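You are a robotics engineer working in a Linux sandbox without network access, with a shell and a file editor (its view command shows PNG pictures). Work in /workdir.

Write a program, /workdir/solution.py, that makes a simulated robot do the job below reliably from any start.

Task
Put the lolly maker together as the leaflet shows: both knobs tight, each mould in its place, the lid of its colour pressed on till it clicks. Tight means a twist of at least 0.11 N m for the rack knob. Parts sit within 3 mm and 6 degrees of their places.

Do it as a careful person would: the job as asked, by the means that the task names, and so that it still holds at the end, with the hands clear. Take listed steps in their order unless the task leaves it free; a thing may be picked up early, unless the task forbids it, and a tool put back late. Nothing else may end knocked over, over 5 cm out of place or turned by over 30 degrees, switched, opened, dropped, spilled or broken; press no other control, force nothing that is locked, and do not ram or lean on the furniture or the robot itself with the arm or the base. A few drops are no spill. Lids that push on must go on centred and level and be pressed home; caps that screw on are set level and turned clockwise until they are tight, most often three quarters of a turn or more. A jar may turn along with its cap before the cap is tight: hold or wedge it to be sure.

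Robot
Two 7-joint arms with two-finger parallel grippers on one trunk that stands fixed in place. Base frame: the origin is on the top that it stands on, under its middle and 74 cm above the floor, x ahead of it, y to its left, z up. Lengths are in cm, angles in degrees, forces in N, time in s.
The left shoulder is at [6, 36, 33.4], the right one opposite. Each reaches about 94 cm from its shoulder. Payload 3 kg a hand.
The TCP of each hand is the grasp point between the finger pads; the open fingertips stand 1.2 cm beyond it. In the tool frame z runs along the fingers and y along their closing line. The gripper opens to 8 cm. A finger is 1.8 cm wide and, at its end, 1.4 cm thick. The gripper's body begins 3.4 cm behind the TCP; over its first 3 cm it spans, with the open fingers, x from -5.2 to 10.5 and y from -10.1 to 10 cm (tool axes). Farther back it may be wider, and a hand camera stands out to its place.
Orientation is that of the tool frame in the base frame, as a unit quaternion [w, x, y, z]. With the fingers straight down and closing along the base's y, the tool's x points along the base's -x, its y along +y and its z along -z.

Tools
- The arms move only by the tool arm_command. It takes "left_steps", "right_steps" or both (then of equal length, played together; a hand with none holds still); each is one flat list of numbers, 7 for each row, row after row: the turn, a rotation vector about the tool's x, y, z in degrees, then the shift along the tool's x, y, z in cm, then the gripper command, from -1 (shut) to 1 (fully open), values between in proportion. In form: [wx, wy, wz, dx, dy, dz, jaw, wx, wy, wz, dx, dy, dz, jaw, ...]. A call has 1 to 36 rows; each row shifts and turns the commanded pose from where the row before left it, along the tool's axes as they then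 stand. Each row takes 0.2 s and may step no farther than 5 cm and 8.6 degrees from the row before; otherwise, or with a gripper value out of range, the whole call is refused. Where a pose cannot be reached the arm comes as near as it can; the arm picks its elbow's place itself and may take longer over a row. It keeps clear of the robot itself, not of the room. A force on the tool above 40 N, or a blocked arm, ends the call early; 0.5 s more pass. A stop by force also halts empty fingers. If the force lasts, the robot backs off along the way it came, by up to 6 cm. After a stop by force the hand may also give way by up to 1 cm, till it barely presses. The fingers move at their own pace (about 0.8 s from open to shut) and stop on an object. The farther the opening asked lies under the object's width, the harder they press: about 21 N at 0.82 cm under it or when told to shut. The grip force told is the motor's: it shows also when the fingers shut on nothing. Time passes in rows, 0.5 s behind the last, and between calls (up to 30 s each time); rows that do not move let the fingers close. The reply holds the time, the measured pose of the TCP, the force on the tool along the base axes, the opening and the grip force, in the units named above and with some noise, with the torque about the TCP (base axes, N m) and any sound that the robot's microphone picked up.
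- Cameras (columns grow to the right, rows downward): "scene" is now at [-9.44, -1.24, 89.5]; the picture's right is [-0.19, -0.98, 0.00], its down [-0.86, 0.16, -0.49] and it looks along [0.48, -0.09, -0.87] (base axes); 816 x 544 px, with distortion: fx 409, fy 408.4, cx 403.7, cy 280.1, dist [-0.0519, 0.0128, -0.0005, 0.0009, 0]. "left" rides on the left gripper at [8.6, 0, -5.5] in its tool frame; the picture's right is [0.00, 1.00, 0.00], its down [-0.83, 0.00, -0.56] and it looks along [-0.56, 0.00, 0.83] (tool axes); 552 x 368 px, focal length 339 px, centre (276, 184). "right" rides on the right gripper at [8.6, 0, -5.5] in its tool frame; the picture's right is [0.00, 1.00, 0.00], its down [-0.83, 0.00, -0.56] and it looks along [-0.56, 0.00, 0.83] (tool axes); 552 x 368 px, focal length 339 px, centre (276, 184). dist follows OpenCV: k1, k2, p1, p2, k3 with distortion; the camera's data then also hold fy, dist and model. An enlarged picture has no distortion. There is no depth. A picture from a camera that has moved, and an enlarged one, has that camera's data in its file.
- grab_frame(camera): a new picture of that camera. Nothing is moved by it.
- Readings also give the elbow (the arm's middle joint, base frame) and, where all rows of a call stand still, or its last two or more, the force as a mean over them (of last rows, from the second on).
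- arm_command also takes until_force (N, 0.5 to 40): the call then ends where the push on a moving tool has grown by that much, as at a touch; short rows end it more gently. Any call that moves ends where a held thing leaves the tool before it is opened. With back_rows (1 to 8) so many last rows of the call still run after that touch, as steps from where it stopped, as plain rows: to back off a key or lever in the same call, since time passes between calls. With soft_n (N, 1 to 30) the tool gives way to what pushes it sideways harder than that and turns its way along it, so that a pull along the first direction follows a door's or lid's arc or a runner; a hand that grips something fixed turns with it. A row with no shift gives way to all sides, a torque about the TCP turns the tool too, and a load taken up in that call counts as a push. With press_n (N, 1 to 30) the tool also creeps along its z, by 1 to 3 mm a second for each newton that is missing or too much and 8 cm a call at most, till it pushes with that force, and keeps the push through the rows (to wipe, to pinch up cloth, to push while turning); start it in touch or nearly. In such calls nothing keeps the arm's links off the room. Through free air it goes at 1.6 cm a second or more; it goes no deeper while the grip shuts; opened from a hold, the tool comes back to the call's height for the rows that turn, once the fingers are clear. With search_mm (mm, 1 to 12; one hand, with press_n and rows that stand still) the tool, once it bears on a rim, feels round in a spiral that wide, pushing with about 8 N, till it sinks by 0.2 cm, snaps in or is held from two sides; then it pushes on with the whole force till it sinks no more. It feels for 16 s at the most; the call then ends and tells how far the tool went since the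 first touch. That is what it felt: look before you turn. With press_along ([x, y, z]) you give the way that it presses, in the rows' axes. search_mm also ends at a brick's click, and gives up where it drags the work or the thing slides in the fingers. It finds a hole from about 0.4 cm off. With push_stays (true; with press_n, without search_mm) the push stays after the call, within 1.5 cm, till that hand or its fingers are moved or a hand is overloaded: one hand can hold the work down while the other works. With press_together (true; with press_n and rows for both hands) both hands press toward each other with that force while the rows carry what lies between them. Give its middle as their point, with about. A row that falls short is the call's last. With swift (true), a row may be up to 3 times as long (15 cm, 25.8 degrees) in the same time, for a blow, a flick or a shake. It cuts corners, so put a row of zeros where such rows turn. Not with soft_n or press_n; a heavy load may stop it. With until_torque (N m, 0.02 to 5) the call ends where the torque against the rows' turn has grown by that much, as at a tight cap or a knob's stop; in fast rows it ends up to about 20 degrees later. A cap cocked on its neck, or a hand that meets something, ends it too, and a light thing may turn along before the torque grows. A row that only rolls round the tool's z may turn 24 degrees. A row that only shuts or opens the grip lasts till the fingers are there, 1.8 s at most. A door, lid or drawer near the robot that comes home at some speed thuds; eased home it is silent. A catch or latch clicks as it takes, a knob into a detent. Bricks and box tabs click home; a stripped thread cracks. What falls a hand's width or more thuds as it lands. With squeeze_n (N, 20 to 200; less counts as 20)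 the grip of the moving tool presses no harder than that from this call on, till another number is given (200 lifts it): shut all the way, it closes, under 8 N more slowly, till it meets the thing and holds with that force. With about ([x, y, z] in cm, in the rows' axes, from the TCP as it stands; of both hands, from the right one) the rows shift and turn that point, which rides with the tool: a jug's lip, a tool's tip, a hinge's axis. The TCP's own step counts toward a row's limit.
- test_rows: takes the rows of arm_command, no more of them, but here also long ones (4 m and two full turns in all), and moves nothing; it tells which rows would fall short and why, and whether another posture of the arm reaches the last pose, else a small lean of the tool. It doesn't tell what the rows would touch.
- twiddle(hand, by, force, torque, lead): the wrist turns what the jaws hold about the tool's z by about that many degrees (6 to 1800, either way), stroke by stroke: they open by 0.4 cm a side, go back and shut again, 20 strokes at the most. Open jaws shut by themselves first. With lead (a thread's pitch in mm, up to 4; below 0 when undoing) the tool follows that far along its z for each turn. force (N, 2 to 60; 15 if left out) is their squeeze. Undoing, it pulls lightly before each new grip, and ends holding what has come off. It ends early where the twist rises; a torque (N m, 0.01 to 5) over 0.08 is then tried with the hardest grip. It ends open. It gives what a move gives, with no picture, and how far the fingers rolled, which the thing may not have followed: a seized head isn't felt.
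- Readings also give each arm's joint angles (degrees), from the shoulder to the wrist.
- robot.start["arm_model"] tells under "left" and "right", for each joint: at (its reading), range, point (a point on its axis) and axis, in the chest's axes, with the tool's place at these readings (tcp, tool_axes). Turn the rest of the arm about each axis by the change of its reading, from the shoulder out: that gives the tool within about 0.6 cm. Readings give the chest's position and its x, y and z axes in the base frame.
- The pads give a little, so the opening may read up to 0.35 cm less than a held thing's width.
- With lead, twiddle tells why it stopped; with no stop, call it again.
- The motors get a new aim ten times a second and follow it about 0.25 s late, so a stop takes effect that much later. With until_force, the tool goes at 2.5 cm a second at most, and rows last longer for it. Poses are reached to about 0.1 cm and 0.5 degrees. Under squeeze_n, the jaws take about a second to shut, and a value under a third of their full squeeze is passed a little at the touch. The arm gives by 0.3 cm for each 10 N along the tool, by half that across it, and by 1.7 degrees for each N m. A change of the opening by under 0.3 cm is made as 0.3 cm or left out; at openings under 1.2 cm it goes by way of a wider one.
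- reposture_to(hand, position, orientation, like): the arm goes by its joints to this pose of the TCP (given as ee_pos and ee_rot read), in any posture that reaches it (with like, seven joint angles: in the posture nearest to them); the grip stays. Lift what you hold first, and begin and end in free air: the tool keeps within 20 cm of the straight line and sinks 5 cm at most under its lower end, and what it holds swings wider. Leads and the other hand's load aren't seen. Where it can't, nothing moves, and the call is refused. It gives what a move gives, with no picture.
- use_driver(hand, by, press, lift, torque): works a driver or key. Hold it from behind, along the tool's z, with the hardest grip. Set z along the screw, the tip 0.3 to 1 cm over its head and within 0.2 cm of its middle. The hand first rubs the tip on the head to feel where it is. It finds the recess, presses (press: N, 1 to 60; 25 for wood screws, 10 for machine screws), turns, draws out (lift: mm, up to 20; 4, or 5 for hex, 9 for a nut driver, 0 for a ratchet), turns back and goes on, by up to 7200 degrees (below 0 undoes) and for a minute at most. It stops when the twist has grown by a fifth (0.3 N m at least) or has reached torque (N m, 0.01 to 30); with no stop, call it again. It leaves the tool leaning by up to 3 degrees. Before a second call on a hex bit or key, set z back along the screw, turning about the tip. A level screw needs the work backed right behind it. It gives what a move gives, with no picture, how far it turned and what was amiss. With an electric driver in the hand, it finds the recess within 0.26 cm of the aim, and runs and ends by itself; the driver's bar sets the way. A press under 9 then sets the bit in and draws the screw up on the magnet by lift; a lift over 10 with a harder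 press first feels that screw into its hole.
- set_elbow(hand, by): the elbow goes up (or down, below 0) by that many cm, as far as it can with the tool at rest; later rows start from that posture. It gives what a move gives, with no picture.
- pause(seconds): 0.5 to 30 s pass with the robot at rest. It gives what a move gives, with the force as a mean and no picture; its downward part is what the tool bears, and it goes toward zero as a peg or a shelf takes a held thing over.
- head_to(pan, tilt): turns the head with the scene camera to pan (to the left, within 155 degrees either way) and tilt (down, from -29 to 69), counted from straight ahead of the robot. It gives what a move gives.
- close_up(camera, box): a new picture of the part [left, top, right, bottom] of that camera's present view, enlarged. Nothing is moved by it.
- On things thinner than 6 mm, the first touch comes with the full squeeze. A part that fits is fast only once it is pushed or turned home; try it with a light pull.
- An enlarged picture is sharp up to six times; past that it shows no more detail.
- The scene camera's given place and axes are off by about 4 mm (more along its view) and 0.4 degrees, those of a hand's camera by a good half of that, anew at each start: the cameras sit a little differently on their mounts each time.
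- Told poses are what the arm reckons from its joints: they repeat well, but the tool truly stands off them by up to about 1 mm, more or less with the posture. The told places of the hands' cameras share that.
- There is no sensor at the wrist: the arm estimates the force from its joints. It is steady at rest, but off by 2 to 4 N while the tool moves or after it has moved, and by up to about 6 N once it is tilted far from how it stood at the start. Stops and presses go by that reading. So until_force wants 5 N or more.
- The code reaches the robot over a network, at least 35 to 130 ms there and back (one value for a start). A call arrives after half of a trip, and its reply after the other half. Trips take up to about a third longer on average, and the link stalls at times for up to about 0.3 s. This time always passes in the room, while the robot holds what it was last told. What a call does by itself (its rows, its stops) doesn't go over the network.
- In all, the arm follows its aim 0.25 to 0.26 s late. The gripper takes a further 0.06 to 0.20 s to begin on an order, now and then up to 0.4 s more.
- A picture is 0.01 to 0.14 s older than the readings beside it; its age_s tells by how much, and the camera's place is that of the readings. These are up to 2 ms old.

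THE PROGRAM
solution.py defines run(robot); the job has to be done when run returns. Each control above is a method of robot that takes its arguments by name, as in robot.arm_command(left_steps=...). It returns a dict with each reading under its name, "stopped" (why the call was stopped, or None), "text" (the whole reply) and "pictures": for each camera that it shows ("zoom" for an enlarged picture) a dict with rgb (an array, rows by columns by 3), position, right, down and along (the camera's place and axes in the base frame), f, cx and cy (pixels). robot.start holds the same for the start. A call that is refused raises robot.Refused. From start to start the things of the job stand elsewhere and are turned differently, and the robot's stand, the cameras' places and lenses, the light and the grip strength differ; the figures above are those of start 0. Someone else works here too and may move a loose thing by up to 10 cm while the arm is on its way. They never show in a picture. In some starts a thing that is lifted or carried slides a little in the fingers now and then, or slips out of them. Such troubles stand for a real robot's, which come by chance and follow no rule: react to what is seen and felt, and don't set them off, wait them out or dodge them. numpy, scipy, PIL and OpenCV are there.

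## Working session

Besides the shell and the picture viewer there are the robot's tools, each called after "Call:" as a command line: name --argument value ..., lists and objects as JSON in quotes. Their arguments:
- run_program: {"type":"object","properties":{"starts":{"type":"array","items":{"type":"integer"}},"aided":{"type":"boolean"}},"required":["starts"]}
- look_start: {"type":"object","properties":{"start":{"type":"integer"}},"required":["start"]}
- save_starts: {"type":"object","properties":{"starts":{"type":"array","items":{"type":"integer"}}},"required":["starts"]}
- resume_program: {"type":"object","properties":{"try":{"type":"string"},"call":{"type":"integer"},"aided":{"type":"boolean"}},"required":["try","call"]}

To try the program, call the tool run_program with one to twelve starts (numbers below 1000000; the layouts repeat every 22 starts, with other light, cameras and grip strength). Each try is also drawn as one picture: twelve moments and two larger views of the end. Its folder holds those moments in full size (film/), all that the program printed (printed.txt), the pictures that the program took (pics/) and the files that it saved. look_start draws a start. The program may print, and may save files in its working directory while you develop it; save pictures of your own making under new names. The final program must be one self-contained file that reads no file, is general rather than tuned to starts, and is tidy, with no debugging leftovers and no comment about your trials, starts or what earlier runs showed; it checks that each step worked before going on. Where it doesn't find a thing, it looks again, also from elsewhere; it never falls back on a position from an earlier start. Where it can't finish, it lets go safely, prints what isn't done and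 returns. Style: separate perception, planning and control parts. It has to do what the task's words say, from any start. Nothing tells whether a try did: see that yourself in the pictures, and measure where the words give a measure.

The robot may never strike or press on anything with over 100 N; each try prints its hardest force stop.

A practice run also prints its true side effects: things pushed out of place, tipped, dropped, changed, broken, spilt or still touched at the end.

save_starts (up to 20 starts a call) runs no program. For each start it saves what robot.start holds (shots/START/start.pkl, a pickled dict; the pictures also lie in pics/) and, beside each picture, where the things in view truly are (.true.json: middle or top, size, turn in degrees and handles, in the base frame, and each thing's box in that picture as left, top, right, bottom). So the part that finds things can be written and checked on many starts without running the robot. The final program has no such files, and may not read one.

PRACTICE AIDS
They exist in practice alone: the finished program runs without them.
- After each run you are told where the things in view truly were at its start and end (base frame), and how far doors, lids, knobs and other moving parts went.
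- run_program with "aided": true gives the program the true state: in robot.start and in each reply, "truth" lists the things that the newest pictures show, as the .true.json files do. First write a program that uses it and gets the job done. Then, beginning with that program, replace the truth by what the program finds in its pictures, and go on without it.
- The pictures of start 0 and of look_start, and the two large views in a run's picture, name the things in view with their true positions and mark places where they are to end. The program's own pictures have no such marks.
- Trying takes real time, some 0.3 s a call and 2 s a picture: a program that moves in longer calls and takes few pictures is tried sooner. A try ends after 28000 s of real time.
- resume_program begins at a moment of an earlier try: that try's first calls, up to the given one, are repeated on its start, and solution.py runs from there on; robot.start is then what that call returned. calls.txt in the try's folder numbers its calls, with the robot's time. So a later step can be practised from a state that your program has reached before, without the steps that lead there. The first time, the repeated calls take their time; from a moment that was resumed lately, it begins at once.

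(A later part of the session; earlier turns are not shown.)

View /workdir/v/a.png

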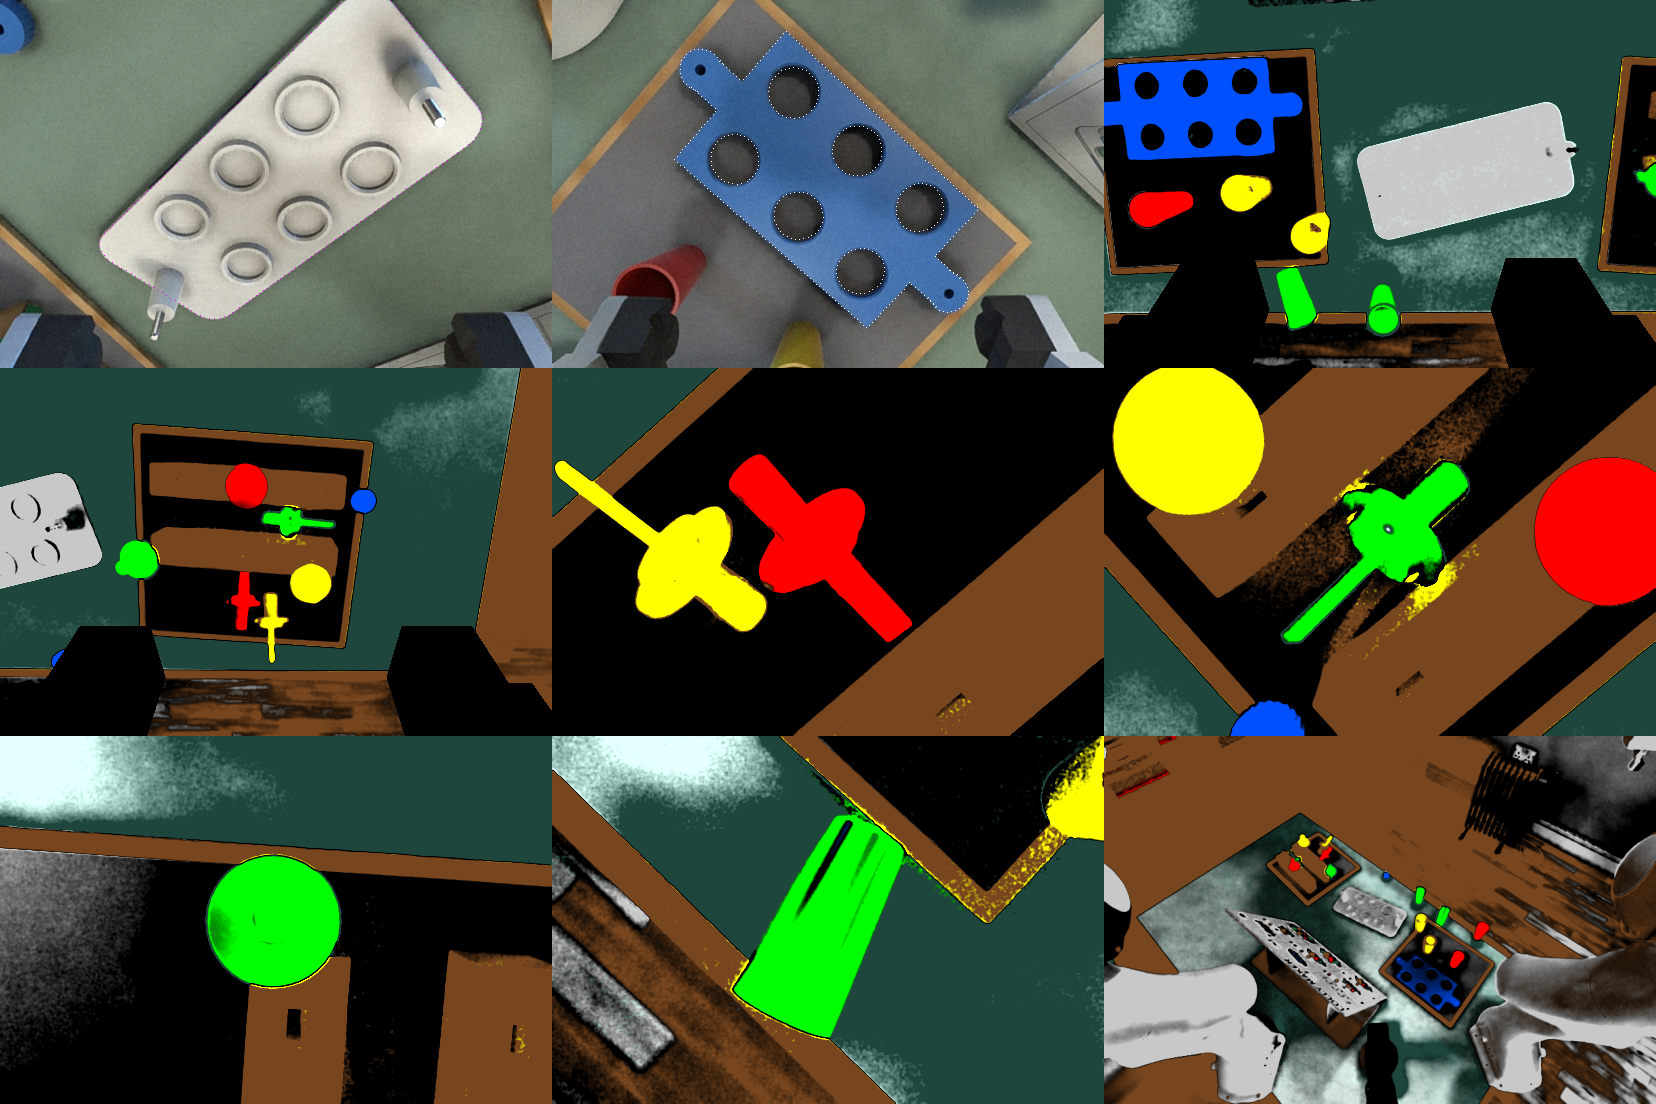

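```bash
cd /workdir && ls && wc -l src/* && cat src/00_base.py src/05_things.py
```

```text
build.py
colstat.py
core.py
d1.py
d2.py
devhead.py
lib0.py
meas.py
mont.py
mt.py
off.py
pics
runs
shots
solution.py
src
start0
t1.py
t2.py
v
  193 src/00_base.py
   61 src/05_things.py
  270 src/10_views.py
  219 src/20_kin.py
   95 src/30_control.py
  838 total
"""Puts the lolly maker together: rack, two knobs, six moulds, six lids.

Lengths are in cm, angles in degrees and forces in N, in the robot's base frame.
The file has five parts: geometry, perception, planning, control and the job.
"""
import itertools
from dataclasses import dataclass, field

import cv2
import numpy as np
from scipy import ndimage
from scipy.spatial.transform import Rotation

# ======================================================================
# Geometry
# ======================================================================

X, Y, Z = np.eye(3)
HANDS = ("left", "right")


class Trouble(Exception):
    """A step did not work; the caller may look again and retry."""


def vec(*values):
    return np.array(values, float)


def norm(v):
    return np.linalg.norm(v, axis=-1)


def unit(v):
    return v / np.maximum(norm(v), 1e-9)[..., None]


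def turn(axis, degrees):
    return Rotation.from_rotvec(np.multiply(axis, degrees), degrees=True).as_matrix()


def rotvec(rot):
    return Rotation.from_matrix(rot).as_rotvec(degrees=True)


def angle_between(a, b):
    return np.degrees(np.arccos(np.clip(np.sum(unit(a) * unit(b), -1), -1, 1)))


def swing(a, b):
    """The shortest rotation that takes direction a to direction b."""
    return turn(unit(np.cross(a, b) + 1e-9 * X), angle_between(a, b))


def direction(heading, tilt=90.0):
    """The unit vector that leans from the vertical by tilt, toward heading."""
    return turn(Z, heading) @ turn(Y, tilt) @ Z


def heading_of(v):
    return np.degrees(np.arctan2(v[1], v[0]))


class Pose:
    """A rigid placement: position p and rotation matrix R."""

    def __init__(self, p=(0, 0, 0), R=np.eye(3)):
        self.p, self.R = np.array(p, float), np.array(R, float)

    def __matmul__(self, other):
        return Pose(self.p + self.R @ other.p, self.R @ other.R)

    def __call__(self, points):
        return np.asarray(points) @ self.R.T + self.p

    def local(self, points):
        return (np.asarray(points) - self.p) @ self.R

    def inverse(self):
        return Pose(-self.R.T @ self.p, self.R.T)

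    def shifted(self, by):
        return Pose(self.p + by, self.R)

    @property
    def axis(self):
        return self.R[:, 2]

    @property
    def yaw(self):
        return heading_of(self.R[:, 0])

    @property
    def tilt(self):
        return angle_between(self.axis, Z)


def flat_pose(x, y, z, yaw):
    return Pose((x, y, z), turn(Z, yaw))


def axis_pose(p, axis):
    return Pose(p, swing(Z, axis))


def pointing_down(yaw, pitch=0.0):
    """Tool rotation with the fingers down and the hand's camera looking toward yaw."""
    return turn(Z, yaw) @ np.diag([-1.0, 1.0, -1.0]) @ turn(Y, pitch)


class Box:
    def __init__(self, pose, half):
        self.pose, self.half = pose, np.array(half, float)
        self.reach = norm(self.half)

    def moved(self, by):
        return Box(by @ self.pose, self.half)

    def distance(self, points):
        over = np.abs(self.pose.local(points)) - self.half
        return norm(np.maximum(over, 0)) + np.minimum(over.max(-1), 0)

    def corners(self):
        return self.pose(np.array(list(itertools.product((-1, 1), repeat=3))) * self.half)

    def surface(self, spacing):
        ticks = [np.linspace(-h, h, int(np.ceil(2 * h / spacing)) + 1) for h in self.half]
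        grid = np.stack(np.meshgrid(*ticks), -1).reshape(-1, 3)
        return self.pose(grid[(np.abs(grid) > self.half - 1e-6).any(1)])


class Cone:
    """A truncated cone along its pose's z, from (z0, r0) to (z1, r1)."""

    def __init__(self, pose, z0, r0, z1, r1):
        self.pose, self.ends = pose, (z0, r0, z1, r1)
        self.reach = np.hypot(max(abs(z0), abs(z1)), max(r0, r1))

    def moved(self, by):
        return Cone(by @ self.pose, *self.ends)

    def distance(self, points):
        z0, r0, z1, r1 = self.ends
        q = self.pose.local(points)
        side = norm(q[..., :2]) - np.interp(q[..., 2], (z0, z1), (r0, r1))
        end = np.maximum(z0 - q[..., 2], q[..., 2] - z1)
        return np.hypot(np.maximum(side, 0), np.maximum(end, 0)) + np.minimum(np.maximum(side, end), 0)

    def corners(self, count=24):
        z0, r0, z1, r1 = self.ends
        return self.pose(np.vstack([circle(r0, z0, count), circle(r1, z1, count)]))


def circle(radius, z, count, centre=(0, 0)):
    a = np.arange(count) * 2 * np.pi / count
    return np.stack([centre[0] + radius * np.cos(a), centre[1] + radius * np.sin(a), np.full(count, z)], 1)


def box_between(low, high):
    low, high = vec(*low), vec(*high)
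    return Box(Pose((low + high) / 2), np.abs(high - low) / 2)


def distance_to(solids, points):
    """Signed distance from each point to the nearest of the solids."""
    points = np.asarray(points)
    best = np.full(points.shape[:-1], 99.0)
    flat = points.reshape(-1, 3)
    low, high = flat.min(0), flat.max(0)
    for solid in solids:
        if norm(solid.pose.p - np.clip(solid.pose.p, low, high)) < solid.reach + 12:
            best = np.minimum(best, solid.distance(points))
    return best


# The gripper, in its tool frame.
CAMERA_AT = vec(8.6, 0, -5.5)
CAMERA_PITCH = 34.16
FINGERTIP = 1.2
HAND_BODY = [
    box_between((-2.0, -10.1, -3.4), (2.0, 10.1, -12.0)),
    box_between((-5.2, -1.5, -4.5), (-2.0, 1.5, -8.1)),
    Box(Pose((8.9, 0, -6.75), turn(Y, -CAMERA_PITCH)), (1.2, 1.5, 1.2)),
    Box(Pose((5.1, 0, -8.4), turn(Y, -22)), (3.0, 0.5, 0.5)),
]


def finger_boxes(gap):
    return [box_between((-x, side * (gap / 2 + inner), z0), (x, side * (gap / 2 + outer), z1))
            for side in (-1, 1)
            for x, inner, outer, z0, z1 in ((0.9, 0.0, 1.45, FINGERTIP, -0.6),
                                            (1.0, 0.8, 1.95, -0.75, -1.5),
                                            (1.05, 1.1, 2.55, -1.7, -3.4))]


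# The things of the job, each in its own frame.
HOME = Pose()
COLOURS = ("red", "yellow", "green")
PLATE_TOP, POST_TOP, STUD_TOP, RACK_THICK = 0.6, 3.8, 6.0, 0.8
RACK_TOP = POST_TOP + RACK_THICK
STUDS = [(-10.8, 0.0), (10.8, 0.0)]
SEATS = [(x, y) for y in (2.9, -2.9) for x in (-5.6, 0.0, 5.6)]
BORE = 1.65
MOULD_HEIGHT, KNOB_HEIGHT, HANDLE_TOP, STICK_END = 6.6, 1.5, 3.4, -4.8
TRAY_TOP, HOLDER_TOP = 0.8, 5.6
LEAFLET_SIZE, LEAFLET_LEAN = (42.0, 29.7), 30.0
LEAFLET_FACE = Pose((0, 0, 0.5), turn(X, 90 - LEAFLET_LEAN))


def upright_at(x, y):
    return Pose((x, y, 0))


SOLIDS = {
    "mould": [Cone(HOME, 0, 1.3, MOULD_HEIGHT, 1.75)],
    "lid": [Cone(HOME, 0.4, 0.73, HANDLE_TOP, 0.73), Cone(HOME, 0, 2.1, 0.4, 2.1), Cone(HOME, -0.6, 1.42, 0, 1.52),
            box_between((-0.5, -0.2, STICK_END), (0.5, 0.2, -0.6))],
    "knob": [Cone(HOME, 0, 1.31, KNOB_HEIGHT, 1.31)],
    "rack": [box_between((-8.4, -5.4, 0), (8.4, 5.4, RACK_THICK)), box_between((-10.8, -1.2, 0), (10.8, 1.2, RACK_THICK)),
             *(Cone(upright_at(*at), 0, 1.3, RACK_THICK, 1.3) for at in STUDS)],
    "stand": [box_between((-12.5, -5.8, 0), (12.5, 5.8, PLATE_TOP)),
              *(Cone(upright_at(*at), PLATE_TOP, 1.1, POST_TOP, 0.9) for at in STUDS),
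              *(Cone(upright_at(*at), POST_TOP, 0.3, STUD_TOP, 0.3) for at in STUDS)],
    "tray": [box_between((-13.0, -12.6, 0), (13.0, 12.6, TRAY_TOP))],
    "holders": [box_between((-10.0, y - 1.6, TRAY_TOP), (10.0, y + 1.6, HOLDER_TOP)) for y in (-3.75, 3.75)],
    "leaflet": [box_between((-21.0, 0, -0.4), (21.0, 29.7, 0)).moved(LEAFLET_FACE),
                box_between((-21.0, 0, 0), (21.0, 17.0, 0.5)), box_between((-15.0, 8.0, 0), (15.0, 15.0, 12.0))],
}
MIDDLE = {"mould": MOULD_HEIGHT / 2, "lid": -0.7, "knob": KNOB_HEIGHT / 2}


@dataclass(eq=False)
class Thing:
    kind: str
    colour: str
    pose: Pose

    @property
    def solids(self):
        return [solid.moved(self.pose) for solid in SOLIDS[self.kind]]

    @property
    def centre(self):
        return self.pose((0, 0, MIDDLE.get(self.kind, 0)))

    def at(self, pose):
        return Thing(self.kind, self.colour, pose)

    def __str__(self):
        return f"{self.colour} {self.kind}" if self.colour in COLOURS else self.kind


def solids_of(things):
    return [solid for thing in things for solid in thing.solids]
```

```bash
cd /workdir && cat src/10_views.py
```

```text
# ======================================================================
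# Perception: pictures and outlines
# ======================================================================

CAMERA_IN_TOOL = Pose(CAMERA_AT, turn(Y, -CAMERA_PITCH) @ turn(Z, 90))
TABLE_TINT = vec(0.885, 1.0, 0.865)


def ramp(value, start, end):
    return np.clip((value - start) / (end - start), 0, 1)


def to_hsv(rgb):
    hue, sat, val = cv2.split(cv2.cvtColor(rgb, cv2.COLOR_RGB2HSV))
    return np.where(hue > 300, hue - 360, hue), sat, val


def table_tint(rgb):
    """The median colour of the table's green in a picture, or None if little of it shows."""
    small = cv2.resize(rgb, None, fx=0.25, fy=0.25, interpolation=cv2.INTER_AREA).astype(np.float32) / 255
    hue, sat, val = to_hsv(small)
    table = (hue > 70) & (hue < 175) & (sat > 0.07) & (sat < 0.25) & (val > 0.2)
    return np.median(small[table] / small[table][:, 1:2], 0) if table.mean() > 0.08 else None


def colour_maps(rgb):
    """How surely each pixel of a white-balanced picture belongs to each material."""
    smooth = cv2.GaussianBlur(rgb, (0, 0), 0.8)
    hue, sat, val = to_hsv(smooth)
    lit = ramp(val, 0.025, 0.06)

    def band(low, high, soft):
        return ramp(hue, low - soft, low + soft) * ramp(hue, high + soft, high - soft) * lit

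    yellow = band(30, 62, 2) * ramp(hue + 14 * sat, 42.5, 46.5) * ramp(sat, 0.3, 0.45)
    table = band(62, 185, 12) * ramp(sat, 0.04, 0.08) * ramp(sat, 0.34, 0.24)
    level = np.median(val[table > 0.7]) if (table > 0.7).mean() > 0.03 else np.median(val)
    maps = {"red": band(-25, 14, 3) * ramp(sat, 0.3, 0.5),
            "yellow": yellow,
            "green": band(105, 175, 8) * ramp(sat, 0.24, 0.4),
            "blue": band(195, 245, 6) * ramp(sat, 0.28, 0.46),
            "wood": band(17, 42, 3) * ramp(sat, 0.2, 0.34) * (1 - yellow),
            "table": table,
            "pale": ramp(sat, 0.24, 0.16) * (1 - table),
            "bright": np.log(val + 0.03) / 0.45}
    maps["white"] = ramp(sat, 0.24, 0.16) * ramp(smooth[..., 0] / level, 0.95, 1.15)
    maps["board"] = 1 - table
    return {name: value.astype(np.float32) for name, value in maps.items()}


def sample(image, uv):
    uv = uv.astype(np.float32)
    return cv2.remap(image, uv[..., 0], uv[..., 1], cv2.INTER_LINEAR, borderMode=cv2.BORDER_REPLICATE)


@dataclass
class Camera:
    """What has been learnt about one camera in this run."""
    name: str
    slack: float
    mount: Pose = field(default_factory=Pose)
    tint: np.ndarray = field(default_factory=TABLE_TINT.copy)


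class View:
    """One picture, with its camera's place and its colour maps."""

    def __init__(self, picture, camera, gap=None):
        self.camera = camera
        self.told = Pose(picture["position"], Rotation.from_matrix(
            np.transpose([picture["right"], picture["down"], picture["along"]])).as_matrix())
        self.f, self.middle = picture["f"], vec(picture["cx"], picture["cy"])
        rgb = picture["rgb"]
        if picture.get("dist") is not None:
            lens = np.array([[self.f, 0, picture["cx"]], [0, picture["fy"], picture["cy"]], [0, 0, 1]])
            plain = np.array([[self.f, 0, picture["cx"]], [0, self.f, picture["cy"]], [0, 0, 1]])
            rgb = cv2.undistort(rgb, lens, np.array(picture["dist"]), None, plain)
        tint = table_tint(rgb) if self.f < 700 else None
        if tint is not None:
            camera.tint = tint
        self.rgb = (rgb * (TABLE_TINT / camera.tint / 255)).astype(np.float32)
        self.maps = colour_maps(self.rgb)
        self.open = np.ones(rgb.shape[:2], np.uint8)
        if gap is not None:
            for box in finger_boxes(gap):
                self.paint(self.open, Box(self.tool @ box.pose, box.half + 0.3).corners(), 0)

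    @property
    def pose(self):
        return self.told @ self.camera.mount

    @property
    def tool(self):
        return self.told @ CAMERA_IN_TOOL.inverse()

    def project(self, points):
        q = self.pose.local(points)
        return self.middle + self.f * q[..., :2] / np.maximum(q[..., 2:], 0.5) - 0.5

    def scale(self, point):
        """Pixels to the centimetre at a point."""
        return self.f / max(self.pose.local(point)[2], 1.0)

    def shows(self, uv):
        height, width = self.open.shape
        u, v = np.rint(uv[..., 0]).astype(int), np.rint(uv[..., 1]).astype(int)
        inside = (u > 1) & (u < width - 2) & (v > 1) & (v < height - 2)
        return inside & (self.open[v.clip(0, height - 1), u.clip(0, width - 1)] > 0)

    def paint(self, image, corners, value):
        hull = cv2.convexHull(np.rint(self.project(corners).clip(-4000, 4000) * 8).astype(np.int32))
        cv2.fillConvexPoly(image, hull, value, shift=3)

    def silhouette(self, solids):
        image = np.zeros(self.open.shape, np.uint8)
        for solid in solids:
            self.paint(image, solid.corners(), 1)
        return image


def hidden_by(solids, points, eye):
    """Which points the eye cannot see for the boxes round the solids."""
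    hidden = np.zeros(len(points), bool)
    middle = points.mean(0)
    spread, sight = norm(points - middle).max(), unit(eye - middle)
    for solid in solids:
        if norm(np.cross(solid.pose.p - middle, sight)) > solid.reach + spread:
            continue
        if isinstance(solid, Cone):
            z0, r0, z1, r1 = solid.ends
            radius = 0.93 * max(r0, r1)
            solid = Box(solid.pose @ Pose((0, 0, (z0 + z1) / 2)), (radius, radius, (z1 - z0) / 2))
        start = solid.pose.local(points)
        way = unit(solid.pose.local(eye) - start) + 1e-9
        a, b = (-solid.half - start) / way, (solid.half - start) / way
        hidden |= np.maximum(np.minimum(a, b).max(1), 0.25) < np.maximum(a, b).min(1)
    return hidden


class Hull:
    """The convex outline of some corners in a view."""

    def __init__(self, view, corners):
        uv = view.project(corners)
        order = cv2.convexHull(uv.astype(np.float32), returnPoints=False)[:, 0]
        self.corners, self.uv = corners[np.append(order, order[0])], uv[np.append(order, order[0])]
        edges = np.diff(self.uv, axis=0)
        self.normals = unit(np.stack([edges[:, 1], -edges[:, 0]], 1))
        self.along = np.append(0, np.cumsum(norm(edges)))

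    def points(self, spacing):
        at = np.arange(spacing / 2, max(self.along[-1], spacing), spacing)
        edge = (np.searchsorted(self.along, at) - 1).clip(0, len(self.normals) - 1)
        return np.stack([np.interp(at, self.along, c) for c in self.corners.T], 1), self.normals[edge]

    def holds(self, uv):
        return (uv @ self.normals.T < (self.uv[:-1] * self.normals).sum(1)).all(1)


def plate_corners():
    radius = 1.8
    return np.vstack([circle(radius, PLATE_TOP, 32, (x * (12.5 - radius), y * (5.8 - radius)))
                      for x in (-1, 1) for y in (-1, 1)])


FIGURES = {kind: [solid.corners() for solid in solids] for kind, solids in SOLIDS.items()}
FIGURES.update(stand=[plate_corners()], leaflet=FIGURES["leaflet"][:1])
OPENINGS = {"rack": [(circle(BORE, 0, 32, at), circle(BORE, RACK_THICK - 0.12, 32, at)) for at in SEATS]}


def outline(thing, view):
    """Points on the thing's silhouette and the outward directions there."""
    hulls = [Hull(view, thing.pose(corners)) for corners in FIGURES[thing.kind]]
    spacing = max(2.5, 0.12 * view.scale(thing.centre), hulls[0].along[-1] / 200)
    found = []
    for hull in hulls:
        points, normals = hull.points(spacing)
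        outside = view.project(points) + 1.5 * normals
        keep = ~np.any([other.holds(outside) for other in hulls], 0)
        found.append((points[keep], normals[keep]))
    for rims in OPENINGS.get(thing.kind, ()):
        for rim, facing in itertools.permutations([Hull(view, thing.pose(corners)) for corners in rims]):
            points, normals = rim.points(spacing)
            keep = facing.holds(view.project(points))
            found.append((points[keep], -normals[keep]))
    return np.vstack([points for points, _ in found]), np.vstack([normals for _, normals in found])


def find_edges(view, material, uv, normals, reach):
    """How far along each normal the material really ends (pixels), and whether it does."""
    step = max(0.75, reach / 12)
    count = int(reach / step) + 4
    offsets = (np.arange(-count, count) + 0.5) * step
    profile = sample(view.maps[material], uv[:, None] + offsets[:, None] * normals[:, None])
    total = np.pad(np.cumsum(profile, 1), ((0, 0), (1, 0)))
    fall = np.minimum((2 * total[:, 3:-3] - total[:, :-6] - total[:, 6:]) / 3, 1.5)
    places = np.arange(3 - count, count - 2) * step
    best = (fall * (1 - 0.45 * np.abs(places) / reach)).argmax(1)
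    near = places[best][:, None] + np.arange(-3, 4) * 0.7
    change = norm(np.diff(sample(view.rgb, uv[:, None] + near[..., None] * normals[:, None]), axis=1)) ** 3 + 1e-12
    return (change * (near[:, 1:] - 0.35)).sum(1) / change.sum(1), fall[np.arange(len(uv)), best] > 0.35


@dataclass
class Fit:
    thing: Thing
    support: float
    seen: float

    @property
    def good(self):
        return self.support > 0.6 and self.seen > 0.2


FREE, LEVEL, RESTING = (3, 3, 3, 40, 40, 40), (3, 3, 1, 0.01, 0.01, 40), (3, 3, 0.02, 0.01, 0.01, 40)
MATERIAL = {"stand": "bright", "tray": "board", "leaflet": "board", "holders": "wood"}


def fit(thing, views, freedom=FREE, reaches=(0.8, 0.5, 0.3, 0.2, 0.12), around=(), learn=None):
    """Moves a model until its outline lies on the edges in the views.

    freedom is the doubt about its start (cm along, degrees about the base axes). Each view may be
    off by its camera's slack; with learn, that camera's place on its mount is solved for as well.
    """
    first, material = thing, MATERIAL.get(thing.kind, thing.colour)
    doubt = np.concatenate([freedom[:3], np.radians(freedom[3:]), [0.25] * 3, [np.radians(0.25)] * 3,
                            np.repeat([0.03 if learn else view.camera.slack for view in views], 2)])
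    state, support, seen = np.zeros(len(doubt)), 0.0, 0.0
    for reach in reaches:
        rows, misses, scales, counts = [], [], [], np.zeros(2)
        for k, view in enumerate(views):
            points, normals = outline(thing, view)
            scale, eye = view.scale(thing.centre), view.pose
            uv = view.project(points) + state[12 + 2 * k:14 + 2 * k] * scale
            visible = view.shows(uv) & ~hidden_by(around, points, eye.p)
            counts += visible.sum(), len(points)
            if not visible.any():
                continue
            offset, found = find_edges(view, material, uv[visible], normals[visible], max(2.5, reach * scale))
            points, normals = points[visible][found], normals[visible][found]
            q = eye.local(points)
            slope = view.f / q[:, 2:] * np.column_stack([normals, -(normals * q[:, :2]).sum(1) / q[:, 2]])
            row = np.zeros((len(q), len(state)))
            row[:, :3] = slope @ eye.R.T
            row[:, 3:6] = np.cross(points - thing.centre, row[:, :3])
            if view.camera is learn:
                row[:, 6:12] = -np.hstack([slope, np.cross(q, slope)])
            row[:, 12 + 2 * k:14 + 2 * k] = normals * scale
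            rows.append(row)
            misses.append(offset[found])
            scales.append(np.full(len(q), scale))
        if sum(map(len, rows)) < 8:
            return Fit(first, 0.0, counts[0] / max(counts[1], 1))
        rows, misses, scales = np.vstack(rows), np.concatenate(misses), np.concatenate(scales)
        step = np.zeros(len(state))
        for width in (0.6, 0.3, 0.2):
            tolerance = np.maximum(0.8, width * reach * scales)
            weight = 1 / (1 + ((misses - rows @ step) / tolerance) ** 2) ** 2 / (2 * tolerance) ** 2
            step = np.linalg.solve(rows.T @ (weight[:, None] * rows) + np.diag(doubt ** -2.0),
                                   rows.T @ (weight * misses) - state / doubt ** 2)
        state += step
        spin = turn(step[3:6], np.degrees(1))
        thing = thing.at(Pose(thing.centre + step[:3] + spin @ (thing.pose.p - thing.centre), spin @ thing.pose.R))
        if learn:
            learn.mount = learn.mount @ Pose(step[6:9], turn(step[9:12], np.degrees(1)))
        support = (np.abs(misses - rows @ step) < np.maximum(1.3, 0.06 * scales)).sum() / counts[0]
        seen = counts[0] / counts[1]
    return Fit(thing, support, seen)
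```

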